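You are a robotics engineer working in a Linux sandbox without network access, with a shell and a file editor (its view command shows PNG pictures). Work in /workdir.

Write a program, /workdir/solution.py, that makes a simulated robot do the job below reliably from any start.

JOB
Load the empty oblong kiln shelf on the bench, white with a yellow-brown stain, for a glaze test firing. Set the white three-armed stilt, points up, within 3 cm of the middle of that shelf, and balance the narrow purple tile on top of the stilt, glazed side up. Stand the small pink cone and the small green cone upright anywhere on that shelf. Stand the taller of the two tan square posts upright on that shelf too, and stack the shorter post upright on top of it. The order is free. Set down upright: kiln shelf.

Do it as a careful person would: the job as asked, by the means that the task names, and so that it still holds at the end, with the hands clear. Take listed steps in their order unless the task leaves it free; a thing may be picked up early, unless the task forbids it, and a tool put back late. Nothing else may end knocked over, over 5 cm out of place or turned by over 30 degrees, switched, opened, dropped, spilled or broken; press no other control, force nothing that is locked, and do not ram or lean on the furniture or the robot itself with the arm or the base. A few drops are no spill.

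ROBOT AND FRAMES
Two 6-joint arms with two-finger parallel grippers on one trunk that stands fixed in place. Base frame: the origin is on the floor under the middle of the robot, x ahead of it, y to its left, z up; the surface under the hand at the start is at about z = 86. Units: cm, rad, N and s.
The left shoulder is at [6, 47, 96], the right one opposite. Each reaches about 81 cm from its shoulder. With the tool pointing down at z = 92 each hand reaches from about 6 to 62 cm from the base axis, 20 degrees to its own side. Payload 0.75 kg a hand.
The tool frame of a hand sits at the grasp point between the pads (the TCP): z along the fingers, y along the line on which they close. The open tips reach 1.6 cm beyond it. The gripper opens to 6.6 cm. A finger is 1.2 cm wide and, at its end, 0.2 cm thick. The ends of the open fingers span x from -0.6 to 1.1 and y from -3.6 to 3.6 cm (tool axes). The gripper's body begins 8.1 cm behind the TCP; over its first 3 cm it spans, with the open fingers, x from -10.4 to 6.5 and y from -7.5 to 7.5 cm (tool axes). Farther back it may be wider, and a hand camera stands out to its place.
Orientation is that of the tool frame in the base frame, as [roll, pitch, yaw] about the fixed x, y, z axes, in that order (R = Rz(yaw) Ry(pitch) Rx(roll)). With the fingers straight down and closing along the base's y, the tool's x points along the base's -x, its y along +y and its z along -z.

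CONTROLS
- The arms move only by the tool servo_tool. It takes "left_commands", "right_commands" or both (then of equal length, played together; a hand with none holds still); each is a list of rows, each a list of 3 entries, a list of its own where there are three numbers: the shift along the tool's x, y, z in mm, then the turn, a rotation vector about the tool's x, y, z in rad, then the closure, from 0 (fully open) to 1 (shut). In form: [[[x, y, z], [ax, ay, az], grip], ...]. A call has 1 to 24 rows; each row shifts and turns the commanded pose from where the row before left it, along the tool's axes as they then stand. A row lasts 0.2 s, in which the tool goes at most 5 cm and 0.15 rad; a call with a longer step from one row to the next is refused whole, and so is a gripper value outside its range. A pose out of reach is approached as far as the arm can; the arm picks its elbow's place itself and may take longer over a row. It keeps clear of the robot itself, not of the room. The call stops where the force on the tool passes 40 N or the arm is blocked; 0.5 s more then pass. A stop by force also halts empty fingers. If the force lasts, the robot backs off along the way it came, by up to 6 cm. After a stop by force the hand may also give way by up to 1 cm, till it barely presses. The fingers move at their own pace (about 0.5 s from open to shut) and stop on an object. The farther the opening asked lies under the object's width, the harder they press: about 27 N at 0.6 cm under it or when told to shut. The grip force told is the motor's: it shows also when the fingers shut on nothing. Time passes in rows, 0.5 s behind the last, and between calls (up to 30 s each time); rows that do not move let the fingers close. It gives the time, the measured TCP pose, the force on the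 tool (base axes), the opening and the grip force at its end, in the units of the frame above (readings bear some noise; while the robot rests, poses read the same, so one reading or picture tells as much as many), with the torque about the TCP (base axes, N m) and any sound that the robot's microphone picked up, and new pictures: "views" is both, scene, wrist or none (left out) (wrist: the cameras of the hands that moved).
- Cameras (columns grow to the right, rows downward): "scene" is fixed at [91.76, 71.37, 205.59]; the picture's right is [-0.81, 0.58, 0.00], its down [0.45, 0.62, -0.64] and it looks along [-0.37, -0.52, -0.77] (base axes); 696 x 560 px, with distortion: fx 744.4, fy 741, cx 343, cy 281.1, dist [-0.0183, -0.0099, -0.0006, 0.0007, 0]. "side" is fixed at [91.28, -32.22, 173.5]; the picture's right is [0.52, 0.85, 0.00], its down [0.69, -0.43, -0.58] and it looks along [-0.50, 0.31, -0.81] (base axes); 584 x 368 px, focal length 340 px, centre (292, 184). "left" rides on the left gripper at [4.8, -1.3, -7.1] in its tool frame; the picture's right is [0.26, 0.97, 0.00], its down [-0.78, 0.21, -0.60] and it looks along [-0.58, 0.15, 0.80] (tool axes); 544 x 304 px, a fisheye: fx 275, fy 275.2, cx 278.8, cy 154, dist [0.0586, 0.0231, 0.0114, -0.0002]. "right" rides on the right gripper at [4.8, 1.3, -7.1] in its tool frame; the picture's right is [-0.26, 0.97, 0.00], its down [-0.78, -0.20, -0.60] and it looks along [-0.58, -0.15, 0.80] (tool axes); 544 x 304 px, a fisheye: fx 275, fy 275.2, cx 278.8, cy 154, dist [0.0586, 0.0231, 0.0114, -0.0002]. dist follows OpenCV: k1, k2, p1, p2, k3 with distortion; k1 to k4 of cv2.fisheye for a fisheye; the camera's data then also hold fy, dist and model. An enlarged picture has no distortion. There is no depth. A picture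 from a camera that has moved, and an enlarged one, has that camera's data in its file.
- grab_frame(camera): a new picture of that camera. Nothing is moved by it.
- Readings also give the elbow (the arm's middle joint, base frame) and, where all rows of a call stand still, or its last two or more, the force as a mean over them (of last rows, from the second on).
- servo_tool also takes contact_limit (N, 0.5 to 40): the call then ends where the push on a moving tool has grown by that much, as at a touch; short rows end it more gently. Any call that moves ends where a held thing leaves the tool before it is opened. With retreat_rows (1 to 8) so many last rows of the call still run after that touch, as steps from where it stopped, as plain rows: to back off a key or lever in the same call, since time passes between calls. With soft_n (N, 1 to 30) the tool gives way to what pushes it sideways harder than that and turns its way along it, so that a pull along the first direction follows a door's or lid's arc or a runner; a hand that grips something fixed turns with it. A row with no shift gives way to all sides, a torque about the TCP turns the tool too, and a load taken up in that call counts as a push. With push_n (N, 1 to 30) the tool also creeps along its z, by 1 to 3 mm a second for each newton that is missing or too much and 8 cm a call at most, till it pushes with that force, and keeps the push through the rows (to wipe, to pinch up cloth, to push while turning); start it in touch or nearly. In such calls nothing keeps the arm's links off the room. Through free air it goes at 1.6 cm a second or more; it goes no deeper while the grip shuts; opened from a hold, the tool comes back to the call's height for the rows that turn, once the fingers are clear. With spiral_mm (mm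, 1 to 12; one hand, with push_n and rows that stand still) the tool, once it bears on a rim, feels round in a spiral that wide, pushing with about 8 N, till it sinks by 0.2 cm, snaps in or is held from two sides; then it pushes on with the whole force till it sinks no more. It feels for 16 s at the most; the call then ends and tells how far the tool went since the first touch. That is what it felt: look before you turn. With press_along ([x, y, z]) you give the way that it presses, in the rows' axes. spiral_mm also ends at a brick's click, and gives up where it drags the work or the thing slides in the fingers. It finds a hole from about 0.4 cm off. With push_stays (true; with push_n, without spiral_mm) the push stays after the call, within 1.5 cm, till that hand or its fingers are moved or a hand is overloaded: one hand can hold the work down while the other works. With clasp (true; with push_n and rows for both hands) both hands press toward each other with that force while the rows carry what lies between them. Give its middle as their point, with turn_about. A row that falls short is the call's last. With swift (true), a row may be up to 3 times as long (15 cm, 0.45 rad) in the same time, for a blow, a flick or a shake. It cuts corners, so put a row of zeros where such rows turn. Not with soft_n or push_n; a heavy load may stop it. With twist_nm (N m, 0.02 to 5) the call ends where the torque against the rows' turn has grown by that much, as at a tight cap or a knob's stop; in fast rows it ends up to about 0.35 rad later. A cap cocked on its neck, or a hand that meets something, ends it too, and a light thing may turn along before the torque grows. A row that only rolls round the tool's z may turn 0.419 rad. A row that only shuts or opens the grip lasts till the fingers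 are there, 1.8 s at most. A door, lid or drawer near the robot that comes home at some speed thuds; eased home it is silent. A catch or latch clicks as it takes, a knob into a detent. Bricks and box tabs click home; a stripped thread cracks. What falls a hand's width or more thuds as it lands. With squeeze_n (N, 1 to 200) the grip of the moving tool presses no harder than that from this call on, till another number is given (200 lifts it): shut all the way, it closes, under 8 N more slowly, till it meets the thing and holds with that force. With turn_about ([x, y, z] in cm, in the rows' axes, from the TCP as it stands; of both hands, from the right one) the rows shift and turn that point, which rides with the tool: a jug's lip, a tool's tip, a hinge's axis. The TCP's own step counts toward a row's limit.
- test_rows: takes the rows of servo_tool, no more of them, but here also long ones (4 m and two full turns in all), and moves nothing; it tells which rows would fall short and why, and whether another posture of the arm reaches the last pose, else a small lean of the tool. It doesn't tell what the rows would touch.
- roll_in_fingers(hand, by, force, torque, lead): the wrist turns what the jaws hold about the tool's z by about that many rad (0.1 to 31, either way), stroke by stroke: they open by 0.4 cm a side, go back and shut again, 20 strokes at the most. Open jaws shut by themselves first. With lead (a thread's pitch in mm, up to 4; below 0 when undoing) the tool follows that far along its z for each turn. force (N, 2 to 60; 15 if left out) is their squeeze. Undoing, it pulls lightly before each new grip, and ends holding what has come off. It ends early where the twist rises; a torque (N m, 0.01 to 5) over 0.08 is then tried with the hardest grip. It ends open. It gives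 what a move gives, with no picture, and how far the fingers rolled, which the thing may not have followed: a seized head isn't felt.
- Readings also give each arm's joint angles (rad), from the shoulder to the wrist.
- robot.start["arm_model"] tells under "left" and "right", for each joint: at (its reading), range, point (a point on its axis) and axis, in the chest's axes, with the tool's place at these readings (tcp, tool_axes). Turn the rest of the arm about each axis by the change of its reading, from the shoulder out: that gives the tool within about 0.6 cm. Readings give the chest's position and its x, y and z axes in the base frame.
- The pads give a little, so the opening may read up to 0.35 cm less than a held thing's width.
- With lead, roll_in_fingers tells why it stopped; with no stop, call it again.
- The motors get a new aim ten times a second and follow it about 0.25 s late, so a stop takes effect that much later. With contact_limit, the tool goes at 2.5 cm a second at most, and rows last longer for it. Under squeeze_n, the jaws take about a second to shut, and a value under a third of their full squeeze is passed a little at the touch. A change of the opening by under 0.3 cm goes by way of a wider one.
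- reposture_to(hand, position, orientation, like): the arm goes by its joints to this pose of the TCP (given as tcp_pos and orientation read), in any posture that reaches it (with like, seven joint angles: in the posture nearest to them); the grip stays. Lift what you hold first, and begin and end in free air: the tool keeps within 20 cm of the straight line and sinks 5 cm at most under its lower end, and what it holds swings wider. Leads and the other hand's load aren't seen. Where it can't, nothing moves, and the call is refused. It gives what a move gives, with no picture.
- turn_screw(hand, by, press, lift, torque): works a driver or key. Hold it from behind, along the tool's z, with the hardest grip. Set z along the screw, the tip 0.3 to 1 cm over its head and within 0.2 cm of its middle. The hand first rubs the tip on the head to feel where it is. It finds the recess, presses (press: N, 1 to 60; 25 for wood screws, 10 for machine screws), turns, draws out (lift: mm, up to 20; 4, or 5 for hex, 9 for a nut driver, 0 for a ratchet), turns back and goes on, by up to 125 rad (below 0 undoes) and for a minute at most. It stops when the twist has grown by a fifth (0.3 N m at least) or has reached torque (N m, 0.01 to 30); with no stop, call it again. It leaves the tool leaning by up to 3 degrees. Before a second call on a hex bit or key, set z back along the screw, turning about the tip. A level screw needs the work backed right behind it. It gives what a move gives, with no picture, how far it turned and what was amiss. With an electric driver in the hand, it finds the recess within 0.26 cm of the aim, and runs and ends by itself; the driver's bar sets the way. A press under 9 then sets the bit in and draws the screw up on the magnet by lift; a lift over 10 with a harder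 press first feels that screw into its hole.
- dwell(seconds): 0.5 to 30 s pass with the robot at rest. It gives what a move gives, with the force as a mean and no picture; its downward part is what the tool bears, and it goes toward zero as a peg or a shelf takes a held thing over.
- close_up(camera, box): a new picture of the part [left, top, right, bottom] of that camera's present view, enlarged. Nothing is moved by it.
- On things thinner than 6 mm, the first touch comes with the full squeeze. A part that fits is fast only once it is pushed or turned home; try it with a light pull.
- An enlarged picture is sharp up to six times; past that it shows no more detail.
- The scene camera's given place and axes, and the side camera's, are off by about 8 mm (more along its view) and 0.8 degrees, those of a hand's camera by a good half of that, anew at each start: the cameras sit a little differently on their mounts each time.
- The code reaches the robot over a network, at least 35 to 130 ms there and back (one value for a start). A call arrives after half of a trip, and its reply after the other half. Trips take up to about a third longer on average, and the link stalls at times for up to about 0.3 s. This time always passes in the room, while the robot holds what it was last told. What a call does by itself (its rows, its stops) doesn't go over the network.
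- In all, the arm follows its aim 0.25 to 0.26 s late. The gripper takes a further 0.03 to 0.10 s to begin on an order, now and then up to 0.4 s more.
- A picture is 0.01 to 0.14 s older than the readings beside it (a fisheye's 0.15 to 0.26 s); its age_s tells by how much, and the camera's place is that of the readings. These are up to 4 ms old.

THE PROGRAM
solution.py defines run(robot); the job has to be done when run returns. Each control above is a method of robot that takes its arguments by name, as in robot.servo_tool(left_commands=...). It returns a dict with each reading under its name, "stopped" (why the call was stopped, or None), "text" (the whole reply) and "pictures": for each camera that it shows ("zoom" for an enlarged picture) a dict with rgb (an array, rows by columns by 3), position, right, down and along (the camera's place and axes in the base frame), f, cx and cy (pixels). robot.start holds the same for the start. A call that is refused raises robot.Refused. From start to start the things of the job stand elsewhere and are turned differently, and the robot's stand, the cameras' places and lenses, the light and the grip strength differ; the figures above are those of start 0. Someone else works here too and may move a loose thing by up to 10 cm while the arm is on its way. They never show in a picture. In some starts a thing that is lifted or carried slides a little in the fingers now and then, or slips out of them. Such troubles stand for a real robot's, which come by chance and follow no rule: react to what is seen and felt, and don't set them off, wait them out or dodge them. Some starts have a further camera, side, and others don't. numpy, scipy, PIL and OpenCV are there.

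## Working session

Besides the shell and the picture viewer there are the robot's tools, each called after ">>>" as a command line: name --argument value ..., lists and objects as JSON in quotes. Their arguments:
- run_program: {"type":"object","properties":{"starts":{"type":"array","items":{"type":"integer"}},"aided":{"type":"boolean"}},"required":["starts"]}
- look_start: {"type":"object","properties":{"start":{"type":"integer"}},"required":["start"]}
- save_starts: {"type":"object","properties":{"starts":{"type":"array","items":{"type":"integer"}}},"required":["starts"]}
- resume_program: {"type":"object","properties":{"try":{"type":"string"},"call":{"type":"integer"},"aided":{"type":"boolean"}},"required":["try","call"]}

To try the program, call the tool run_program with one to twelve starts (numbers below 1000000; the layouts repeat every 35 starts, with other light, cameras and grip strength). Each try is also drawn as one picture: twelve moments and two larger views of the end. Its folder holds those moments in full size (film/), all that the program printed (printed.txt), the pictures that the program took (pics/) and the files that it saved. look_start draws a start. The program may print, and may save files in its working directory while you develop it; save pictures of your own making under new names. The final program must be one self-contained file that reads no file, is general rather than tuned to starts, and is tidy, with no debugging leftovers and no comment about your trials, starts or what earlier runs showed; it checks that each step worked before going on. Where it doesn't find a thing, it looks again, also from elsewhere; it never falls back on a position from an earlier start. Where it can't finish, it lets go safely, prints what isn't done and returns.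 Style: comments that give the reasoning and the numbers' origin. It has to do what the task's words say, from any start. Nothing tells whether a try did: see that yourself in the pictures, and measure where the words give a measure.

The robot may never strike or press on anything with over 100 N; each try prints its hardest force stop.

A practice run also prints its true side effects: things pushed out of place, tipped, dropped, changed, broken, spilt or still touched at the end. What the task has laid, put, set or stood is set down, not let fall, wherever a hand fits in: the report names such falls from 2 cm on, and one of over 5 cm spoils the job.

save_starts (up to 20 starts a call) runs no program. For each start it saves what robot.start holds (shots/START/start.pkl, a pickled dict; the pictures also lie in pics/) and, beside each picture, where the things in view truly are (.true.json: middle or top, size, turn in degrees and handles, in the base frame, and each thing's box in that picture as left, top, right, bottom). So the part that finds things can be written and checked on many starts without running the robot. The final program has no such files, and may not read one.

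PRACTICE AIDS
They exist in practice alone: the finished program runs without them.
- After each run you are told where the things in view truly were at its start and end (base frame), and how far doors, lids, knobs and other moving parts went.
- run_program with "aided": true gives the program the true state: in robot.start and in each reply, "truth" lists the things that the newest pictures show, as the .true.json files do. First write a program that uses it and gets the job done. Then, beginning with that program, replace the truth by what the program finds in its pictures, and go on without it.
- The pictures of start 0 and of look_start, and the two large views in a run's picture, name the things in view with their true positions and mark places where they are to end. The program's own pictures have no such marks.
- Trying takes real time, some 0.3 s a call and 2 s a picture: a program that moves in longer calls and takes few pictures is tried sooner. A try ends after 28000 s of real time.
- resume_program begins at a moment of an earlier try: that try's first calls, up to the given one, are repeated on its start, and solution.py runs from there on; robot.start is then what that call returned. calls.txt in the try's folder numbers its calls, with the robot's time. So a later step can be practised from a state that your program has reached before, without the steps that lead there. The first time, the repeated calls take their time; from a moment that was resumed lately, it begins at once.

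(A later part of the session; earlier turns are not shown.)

```bash
cd /workdir; for s in 1185 1259 1296; do echo == $s; awk '/LOOSEN/{f=1} /PLAN/{f=0} f' runs/021_start$s/log.txt | grep -v "look \|scene v\|check \|  move\|gap . ->" | cut -c1-200 | head -24; done
```

```text
== 1185
 122.0 LOOSEN stilt
 123.8       TRUTH stilt [27.3  5.4 91. ] y168.0 t0 foot 89.7
 127.4       TRUTH stilt [27.4  5.3 91.2] y168.0 t0 foot 90.0
 132.5       TRUTH stilt [40.2  8.7 92.9] y146.0 t3 foot 91.6
 135.9       TRUTH stilt [54.3 12.1 91.6] y121.0 t3 foot 90.2
 135.9   follow left 11.0 miss [ 0.1  -0.13  0.04] q [ 0.57  0.6   1.19  0.18  1.   -0.57]
 136.8    in hand 0.89/0.15 0.90/0.53 u 0.60/0.16 0.51/0.54 n104 [0.03 0.03 0.14] [ 1.66  2.71 -1.21] gap 1.09 (52.86 10.88 90.42 y1 t3.4)
 143.0       TRUTH stilt [54.2 11.8 91.5] y121.0 t2 foot 90.2
 145.3       TRUTH stilt [54.3 12.  89.8] y120.0 t2 foot 88.5
 146.5       TRUTH stilt [54.3 12.  89.5] y120.0 t2 foot 88.2
 149.1   gap 3.6 -> 3.57 c73
 190.1 LOOSEN tile
 191.9       TRUTH tile [32.6 -5.  89. ] y-90.0 t0 foot 88.4
 193.7       TRUTH tile [32.6 -5.1 89.2] y-90.0 t0 foot 88.6
 197.3       TRUTH tile [32.6 -5.1 89.4] y-90.0 t0 foot 88.8
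 201.0       TRUTH tile [43.4  2.7 90.7] y-60.0 t0 foot 90.2
 204.8       TRUTH tile [54.3 10.8 92.7] y-29.0 t4 foot 91.7
 204.8   follow left 11.0 miss [ 0.16 -0.01  0.07] q [ 0.68  0.48  1.31 -0.06  0.97  0.16]
 205.7    in hand 0.97/0.43 1.00/0.75 u 0.43/0.44 0.42/0.75 n4 [ 0.04 -0.    0.05] [-0.25  3.7   0.27] gap 1.79 (52.60 10.10 92.10 y151 t3.8)
 209.0       TRUTH tile [54.5 11.1 92.9] y-29.0 t1 foot 92.3
 211.0       TRUTH tile [54.5 11.1 91.4] y-29.0 t1 foot 90.8
 212.2       TRUTH tile [54.5 10.9 91.5] y-29.0 t1 foot 90.9
 213.1       TRUTH tile [54.5 10.8 91.7] y-29.0 t1 foot 91.0
 213.1    in hand 0.97/0.42 0.99/0.75 u 0.97/0.42 0.99/0.75 n4 [-0.  0. -0.] [0. 0. 0.] gap 1.79 (52.82 10.10 90.99 y151)
== 1259
 119.8 LOOSEN stilt
 121.7       TRUTH stilt [31.1  7.1 90.9] y-109.0 t0 foot 89.6
 127.0       TRUTH stilt [31.   6.9 91.1] y-109.0 t0 foot 89.9
 131.9       TRUTH stilt [38.4  7.4 91.8] y-63.0 t3 foot 90.4
 136.7       TRUTH stilt [45.7  7.5 91.6] y-17.0 t3 foot 90.1
 141.7       TRUTH stilt [52.4  7.7 91.6] y29.0 t4 foot 90.1
 141.7   follow left 11.0 miss [0.04 0.01 0.01] q [ 0.75  0.61  1.15 -0.1   1.04  0.22]
 142.5    in hand 0.83/0.14 0.90/0.89 u 0.36/0.13 0.54/0.89 n104 [ 0.32 -0.04 -0.24] [-0.41  4.15  0.58] gap 1.06 (51.38 7.48 90.50 y149 t4.3)
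 149.3       TRUTH stilt [53.1  7.7 91.4] y30.0 t1 foot 90.1
 150.4       TRUTH stilt [53.1  7.6 91.8] y30.0 t1 foot 90.5
 152.7       TRUTH stilt [53.1  7.5 89.9] y30.0 t1 foot 88.6
 154.4       TRUTH stilt [53.1  7.6 89.4] y30.0 t1 foot 88.2
 156.3   gap 3.6 -> 3.58 c75
 201.8 LOOSEN tile
 203.6       TRUTH tile [29.7 -6.2 89.3] y-109.0 t1 foot 88.7
 207.1       TRUTH tile [29.7 -6.3 89.5] y-109.0 t0 foot 88.9
 212.2       TRUTH tile [40.7  0.6 90.9] y-86.0 t1 foot 90.2
 215.6       TRUTH tile [52.9  7.4 92.9] y-60.0 t1 foot 92.3
 215.6   follow left 11.0 miss [-0.06 -0.04  0.04] q [ 0.62  0.58  1.15  0.16  1.11 -0.5 ]
 216.4    in hand 0.97/0.64 1.00/0.98 u 0.92/0.72 1.00/0.99 n4 [-0.01  0.01  0.04] [ 1.37  0.49 -0.22] gap 1.79 (52.52 7.42 92.40 y121 t1.7)
 221.6       TRUTH tile [52.9  7.4 91.5] y-60.0 t1 foot 90.9
 222.4    in hand 0.99/0.67 0.99/1.00 u 0.99/0.67 0.99/1.00 n4 [-0.  0.  0.] [0. 0. 0.] gap 1.79 (52.44 7.43 90.97 y121)
 226.0       TRUTH tile [52.9  7.5 90.3] y-60.0 t1 foot 89.7
 227.2       TRUTH tile [52.9  7.5 89.9] y-59.0 t1 foot 89.4
== 1296
 119.4 LOOSEN stilt
 121.2       TRUTH stilt [28.9 18.9 91.2] y3.0 t1 foot 89.9
 130.5       TRUTH stilt [37.2 16.8 91.7] y-34.0 t1 foot 90.4
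 134.5       TRUTH stilt [45.2 14.7 91.4] y-69.0 t1 foot 90.1
 138.7       TRUTH stilt [53.2 12.8 91.5] y-105.0 t1 foot 90.2
 138.7   follow left 11.0 miss [ 0.06 -0.1   0.07] q [ 0.6   0.53  1.31  0.06  0.95 -0.28]
 139.5    in hand 0.93/0.13 0.85/0.88 u 0.93/0.13 0.85/0.88 n104 [ 0. -0.  0.] [0. 0. 0.] gap 1.06 (52.00 14.36 90.43 y-105)
 146.5       TRUTH stilt [53.1 13.  89.7] y-105.0 t1 foot 88.5
 147.7       TRUTH stilt [53.1 12.9 89.5] y-105.0 t1 foot 88.2
 151.4   gap 3.6 -> 3.54 c76
 191.9 LOOSEN tile
 193.7       TRUTH tile [26.9 -0.3 89.7] y91.0 t0 foot 89.1
 203.3       TRUTH tile [40.   6.4 90.8] y128.0 t0 foot 90.2
 207.7       TRUTH tile [53.3 13.2 92.8] y166.0 t1 foot 92.2
 207.7   follow left 11.0 miss [ 0.01 -0.09  0.06] q [ 0.7   0.56  1.16 -0.13  1.27  0.42]
 208.4    in hand 0.99/0.42 0.95/0.87 u 0.99/0.42 0.95/0.87 n4 [-0.  0. -0.] [0. 0. 0.] gap 1.79 (51.89 14.21 92.25 y166)
 213.1       TRUTH tile [53.1 13.  91.5] y166.0 t0 foot 91.0
 213.9    in hand 0.99/0.42 0.95/0.87 u 0.99/0.42 0.95/0.87 n4 [-0.  0. -0.] [0. 0. 0.] gap 1.79 (51.71 14.02 91.01 y166)
 217.5       TRUTH tile [53.1 13.  90.4] y166.0 t1 foot 89.8
 218.7       TRUTH tile [53.1 13.  89.9] y166.0 t1 foot 89.4
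 220.2   gap 4.3 -> 4.3 c116
 234.7 END shelf (51.88 14.30 86.00 y92) tall post(30.60 33.37 86.00 y63) short post(35.69 44.07 86.00 y6) pink cone(27.18 -14.62 86.00 y46) green cone(34.19 -25.45 86.00 y-46) stilt(51.95 14.46 88.20
```

```bash
cd /workdir; wc -l dev/p*.py; cat dev/build.sh
```

```text
    84 dev/p0_base.py
   110 dev/p1_view.py
   243 dev/p2_shapes.py
    75 dev/p3_shelf.py
   166 dev/p4_map.py
   161 dev/p5_find.py
    69 dev/p6_chain.py
   254 dev/p7_arm.py
   257 dev/p8_world.py
   450 dev/p9_plan.py
   364 dev/pA_job.py
  2233 total
#!/bin/sh
cd /workdir; cat $(LC_ALL=C ls dev/p[0-9A-Z]_*.py) > dev/lib.py; cat dev/lib.py "$@" > solution.py
```

```bash
cd /workdir; cat dev/pA_job.py
```

```text
# ---------------------------------------------------------------------------
# The job
# ---------------------------------------------------------------------------

TRAVEL_SPEED, CARRY_SPEED = 22.0, 11.0      # cm/s
# Between the fingers a thing can slide along the tool's x and z and swing about its y, little else.
IN_THE_HAND = [0.8, 0.15, 0.8, 0.03, 0.25, 0.03]
# The slides (cm down) and swings (rad) from which fits set out, about a centimetre apart at the far end.
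# Held by one arm, the stilt can swing all the way round.
SLIDES = {name: (0, 0.5, 1.1, 1.8, 2.5) if "post" in name else (0, 0.5) for name in THINGS}
SWINGS = {**{name: np.arange(-2, 3) * 0.25 for name in THINGS},
          "stilt": np.arange(-12, 13) * 0.25, "tile": np.arange(-6, 7) * 0.1}
MASSES = {"tile": 0.06, "tall post": 0.3, "short post": 0.13}       # kg, as fired clay of that size weighs
# Vantage points high over the strip of loose things: reach, bearing inward, heading beside it, lean.
VANTAGES = [(38, 0.75, 0, 0.2), (45, 0.95, -0.9, 0.5), (58, 0.6, 0.2, 0.6), (44, 0.3, 0.8, 0.3),
            (52, 1.05, 0, 0.3), (33, 0.2, 0, 0), (33, 1.15, -0.6, 0)]


def vantage(arm, reach, bearing, heading, lean, height=106):
    """The posture with the tool that far out from the shoulder; angles count toward the other arm."""
    inward = -np.sign(arm.chain.shoulder[1])
    place = arm.chain.shoulder[:2] + reach * np.array([np.cos(bearing), inward * np.sin(bearing)])
    return arm.chain.backward(pose(tool_turn(inward * (bearing + heading), lean), [*place, height]))


def parked(arm):
    """High and to the side, short of the bench's edge, where the arm hides nothing."""
    return vantage(arm, 27, -1.0, 0, 0, 116)


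class Job:
    def __init__(self, robot):
        self.world = World(robot)
        self.arms = [Arm(robot, "left"), Arm(robot, "right")]
        self.held = None        # the plan for the thing in the hand
        self.attempt = None     # the arm at work, and the posture that it is making for
        self.given_up = set()   # things that even the hands' cameras did not find

    def travel(self, arm, goal):
        legs = free_path(self.world, arm, goal)
        if legs is None:
            raise Trouble(f"the {arm.name} arm has no free way")
        for leg in legs:
            arm.follow(leg, TRAVEL_SPEED)

    def park(self, arm):
        """Up and in first, then round."""
        goal = parked(arm)
        if not arm.in_step:
            arm.get_in_step()
        if np.abs(arm.q - goal).max() > 0.15:
            drawn_in = np.r_[arm.q[0], goal[1:]]
            if self.world.clutter is None:
                arm.follow(between(arm.q, drawn_in), TRAVEL_SPEED)
            else:
                self.travel(arm, drawn_in)
            arm.follow(between(arm.q, goal), TRAVEL_SPEED)

    def calibrate(self, arm):
        """Looks from high up till three postures have told the arm's errors."""
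        arm.open_to(OPEN)
        for place in VANTAGES:
            self.travel(arm, vantage(arm, *place))
            self.world.look(arm)
            if len(arm.sightings) >= 3:
                return
        raise Trouble(f"the {arm.name} hand's camera can't tell where it is")

    def hunt(self, name):
        """Looks for a missing thing with the hands' cameras: where it was, behind the posts as the scene
        camera sees them, then all over the bench and the shelf."""
        world, eye = self.world, self.world.scene_frame[:3, 3]
        points = [world.things[name][:3, 3]] * 2 if name in world.things else []
        for post in filter(world.knows, ("tall post", "short post")):
            top = apply(world.things[post], 0.7 * SHAPES[post].height * UP)
            points.append(top + (top - eye) * (top[2] - BENCH_Z) / (eye[2] - top[2]))
        points += [np.array([35, y, BENCH_Z]) for y in (44, 22, 0, -22, -44)]
        points += [apply(world.shelf, [x, 0, SHELF_HEIGHT]) for x in (-15, 15)]
        eyes = []
        for point in points:
            point = np.r_[point[:2], world.ground(point)]
            arm, goal = viewpoint(world, self.arms, point, eyes[-1:])
            if arm is None:
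                continue
            self.park(self.arms[arm is self.arms[0]])
            self.attempt = (arm, goal)
            arm.open_to(OPEN)
            self.travel(arm, goal)
            view = world.look(arm)
            eyes.append(view.frame[:3, 3])
            if world.search(view, name, world.places(name, point, 20), [UPRIGHT] + FALLEN[name]):
                return
        self.given_up.add(name)

    def watch(self, arm):
        """A look from the hand, which corrects the things in and near it. Any that has been moved is trouble.

        Gives the names of the things that it confirmed.
        """
        world = self.world
        view, carried, seen = world.look(arm, self.held), [], []
        if self.held is not None:
            self.check_hold()
            before = self.in_hand()
            self.refit_held(view)
            if displacement(self.held.name, self.in_hand(), before) > 1.5:
                self.attempt = None
                raise Trouble(f"the {self.held.name} has shifted in the fingers")
            carried = [(SHAPES[self.held.name], self.in_hand())]
        for name, before in sorted(world.things.items(), key=lambda item: -item[1][2, 3]):
            if world.knows(name) and not world.loaded(name) and np.linalg.norm((before - arm.tool())[:2, 3]) < 14:
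                seen += [name] * world.refresh(view, name, carried=carried)
                if not world.knows(name) or np.linalg.norm((world.things[name] - before)[:3, 3]) > 1.2:
                    raise Trouble(f"the {name} is not where it was")
        return seen

    def open_for(self, arm, name, frame, grasp):
        """As wide as the neighbours allow, so that a hand that strays doesn't brush the thing."""
        def cost(spare):
            tools = (frame @ grasp.tool)[None]
            return access_cost(self.world, arm, name, frame, tools, opening(grasp.width, spare))[0] + 1 / spare
        arm.open_to(opening(grasp.width, min((ROOM_TO_LEAVE, ROOM_TO_PICK, 1.2), key=cost)))

    def pick(self, plan):
        world, arm, name, grasp = self.world, plan.arm, plan.name, plan.grasp

        def short_of(distance):
            tool = world.things[name] @ grasp.tool
            way = (withdrawn(name, world.things[name], tool) - tool)[:3, 3]
            return shifted(tool, way * min(distance / np.linalg.norm(way), 1))

        self.attempt = (arm, arm.posture(short_of(0)))
        planned = world.things[name]
        self.open_for(arm, name, planned, grasp)
        self.travel(arm, arm.posture(short_of(np.inf)))
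        seen = self.watch(arm)
        self.check_grasp(plan, planned)
        arm.move(short_of(np.inf))
        arm.move(short_of(1.8), within=0.25)
        seen += self.watch(arm)
        self.check_grasp(plan, planned)
        if name not in seen:
            raise Trouble(f"the {name} does not show from here")
        arm.move(short_of(0), 3.0, 0.15, 4)
        tool = arm.tool()
        arm.open_to(0)
        # The pads give by up to 0.35 cm.
        if not -0.5 < arm.gap - grasp.width < 0.3:
            raise Trouble(f"the fingers did not close on the {name}")
        self.held = plan._replace(grasp=Grasp(inverse(world.things.pop(name)) @ tool, grasp.width))
        arm.load = MASSES.get(name, 0.0)
        arm.move(shifted(tool, LIFT * UP), 4.0)

    def check_grasp(self, plan, planned):
        """A grasp was chosen for one pose of the thing, and may not suit a much corrected one."""
        if displacement(plan.name, self.world.things[plan.name], planned) > 1.5:
            raise Trouble(f"the {plan.name} lies otherwise than it seemed")

    def in_hand(self):
        """Where the held thing is."""
        return self.held.arm.tool() @ inverse(self.held.grasp.tool)

    def refit_held(self, near):
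        """Sees how the thing now sits in the fingers. The scene camera shows what they hide from the hand's."""
        _, arm, name, grasp, _ = self.held
        axes = arm.tool() @ pose(np.eye(3), PINCH)
        far = self.world.scene(axes[:3, 3])
        hand = [(hand_shape(round(arm.gap, 1)), arm.tool())]
        views = [(near, [])] + [(far, hand + self.world.solids())] * (far is not None)

        def judged(frame):
            fits = [judge(view, name, frame, others) for view, others in views]
            share = sum(fit.share for fit in fits)
            return Fit(frame, sum(fit.quality * fit.share for fit in fits) / (share + 1e-6), share)

        def fit(depth, swing):
            change = pose(rot([0, swing, 0]), -depth * axes[2, :3] * [1, 0, 1])
            return judged(fit_edges(views, name, axes @ change @ inverse(axes) @ self.in_hand(), IN_THE_HAND, axes))

        # A post that has slid along itself still fits with its long edges, so only a near-perfect fit ends the search.
        best = fit(0, 0)
        if best.quality < 0.95:
            rivals = [fit(*start) for start in itertools.product(SLIDES[name], SWINGS[name])]
            best = better(best, rivals, max(0.06, 0.7 - best.quality))
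        # Where most of it is hidden, a fit can drift; then only a clear gain counts.
        if best.quality > max(STILL_THERE, judged(self.in_hand()).quality + (0.02 if best.share > 0.3 else 0.35)):
            self.held = self.held._replace(grasp=Grasp(inverse(best.frame) @ arm.tool(), grasp.width))

    def check_hold(self):
        """Fingers that have closed farther than the thing allows have lost it."""
        arm, name = self.held.arm, self.held.name
        if arm.gap < self.held.grasp.width - 0.6:
            self.world.things[name], self.held, arm.load = self.world.at_rest(name, self.in_hand()), None, 0.0
            self.world.lost.add(name)
            raise Trouble(f"the {name} has slipped out")

    def reroute(self, anywhere):
        """Plans anew for the thing as it sits in the fingers; failing all else, to a spare place.

        Tells whether there is a way.
        """
        world, (_, arm, name, grasp, _), start = self.world, self.held, self.in_hand()

        def move(goals):
            return best_put(world, arm, name, start, (grasp.tool[None], np.array([grasp.width]), np.zeros(1)), goals)

        plan = None if anywhere else plan_thing(world, self.arms, name, start, move)
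        if plan is None or np.isinf(plan.cost):
            plan = move(waiting_goals(world, name, start))
        if np.isfinite(plan.cost):
            self.held = plan
        return np.isfinite(plan.cost)

    def carry(self):
        """To over the goal. At the top of a climb, a look tells whether the thing still hangs as high."""
        for stop in (True, False):
            _, arm, name, grasp, goal = self.held
            path, _ = carry_path(self.world, arm, name, grasp, self.in_hand(), goal)
            if path is None:
                raise Trouble(f"the way for the {name} is barred")
            heights = (arm.tool(path) @ inverse(grasp.tool))[:, 2, 3]
            top = (heights > heights.max() - 0.1).argmax()
            stop = stop and heights[top] > heights[0] + 5
            arm.follow(path[:top + 1] if stop else path, CARRY_SPEED, 2)
            self.watch(arm)
            if not stop:
                break

    def put(self, anywhere=False):
        world, arm, name = self.world, self.held.arm, self.held.name
        self.watch(arm)
        if not self.reroute(anywhere):
            self.set_down()
            return
        goal = self.held.goal
        # A goal on another thing follows that thing as the pictures correct it.
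        support = SUPPORT[name] if on_support(name, goal) else None
        seat = goal if support is None else inverse(world.things[support]) @ goal

        def place():
            return seat if support is None else world.things[support] @ seat

        def over(height):
            tool = shifted(place(), height * UP) @ self.held.grasp.tool
            ground = gap_between(hand_shape(round(arm.gap, 1)), tool[None], grounds(world))[0]
            if arm.posture(tool)[2] < 0.63 or ground < -0.5:
                raise Trouble(f"the {name} has shifted too far in the fingers")
            return tool

        self.attempt = (arm, arm.posture(over(0)))
        self.carry()
        arm.move(over(hover_height(name, goal)), within=0.3)
        if support is not None:
            arm.move(over(1.6), 3.0, 0.2)
            self.watch(arm)
            arm.move(over(1.6), 3.0, 0.2)
        arm.move(over(0.5), 3.0, 0.2)
        arm.move(over(-0.06), 1.5, 0.15, 2)
        self.check_hold()
        self.release(place())
        self.watch(arm)

    def set_down(self):
        """Lowers a thing that has nowhere to go till it stands on what is under it, and lets go."""
        arm, name, frame = self.held.arm, self.held.name, self.in_hand()
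        lower = np.array([shifted(frame, -depth * UP) for depth in np.arange(0, 30, 0.1)])
        frame = lower[(gap_between(SHAPES[name], lower, self.world.solids() + grounds(self.world)) < 0).argmax()]
        arm.move(frame @ self.held.grasp.tool, 3.0, 0.2)
        self.release(frame)

    def release(self, frame):
        _, arm, name, grasp, _ = self.held
        self.open_for(arm, name, frame, grasp)
        self.held, arm.load = None, 0.0
        self.world.note(name, self.world.at_rest(name, frame))
        arm.move(withdrawn(name, frame, arm.tool()), 5.0, 1.0)

    def next_plan(self):
        world = self.world
        for name in THINGS:
            if not world.knows(name) or world.done(name) or world.loaded(name):
                continue
            # What belongs on another thing waits for that, unless it is in that thing's way.
            support = SUPPORT.get(name)
            if support is None or world.done(support) or world.knows(support) and world.loaded(support):
                plan = plan_thing(world, self.arms, name, world.things[name],
                                  functools.partial(plan_move, world, self.arms, name))
                if np.isfinite(plan.cost):
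                    return plan
        return None

    def step(self):
        """Does the next thing that is to be done; False if there is none."""
        world, self.attempt = self.world, None
        if self.held is not None:
            self.put()
            return True
        for arm in self.arms:
            self.park(arm)
        if world.wood_map is None:
            world.map_bench()
        for arm in self.arms:
            if len(arm.sightings) < 3:
                self.calibrate(arm)
                self.park(arm)
        world.survey()
        # What is missing is found first, as a hand might run into it.
        self.given_up = {name for name in self.given_up if not world.knows(name)}
        for name in THINGS:
            if not world.knows(name) and name not in self.given_up:
                self.hunt(name)
        for arm in self.arms:
            self.park(arm)
        plan = self.next_plan()
        if plan is not None:
            self.pick(plan)
        return plan is not None

    def recover(self):
        """After trouble: lifts a thing that is still held clear, else opens a low hand and raises it."""
        if self.attempt is not None:
            self.attempt[0].mishaps.append(self.attempt[1])
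            self.attempt = None
        if self.held is not None:
            arm = self.held.arm
            arm.send(arm.rest_rows(3))
            self.check_hold()
            if not arm.in_step:
                arm.move(shifted(arm.tool(), LIFT * UP), 4.0, 1.0)
                arm.get_in_step()
            return
        for arm in self.arms:
            if arm.grip == 1:
                arm.open_to(arm.gap + 1.6)
            rise = min(102 - apply(arm.tool(), PINCH)[2], 7)
            if rise > 0:
                way = UP - arm.tool()[:3, 2]
                arm.move(shifted(arm.tool(), rise * way / way[2]), 5.0, 1.0)


def run(robot):
    job = Job(robot)

    def tried(action):
        """The action's result, or None after trouble, from which the arms are then freed."""
        try:
            return action()
        except (Trouble, robot.Refused) as trouble:
            print(f"Looking again, as {trouble}.")
        for _ in range(3):
            with contextlib.suppress(Trouble, robot.Refused):
                return job.recover()

    # The job takes twelve steps; the rest are for troubles.
    for _ in range(45):
        if tried(job.step) is False:
            break
    for action in (lambda: job.put(anywhere=True), job.set_down):
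        if job.held is not None:
            tried(action)
    for arm in job.arms:
        tried(functools.partial(job.park, arm))
    left = [name for name in THINGS if not job.world.done(name)]
    print("Not done: " + ", ".join(left) + "." if left else "The shelf is loaded.")
```

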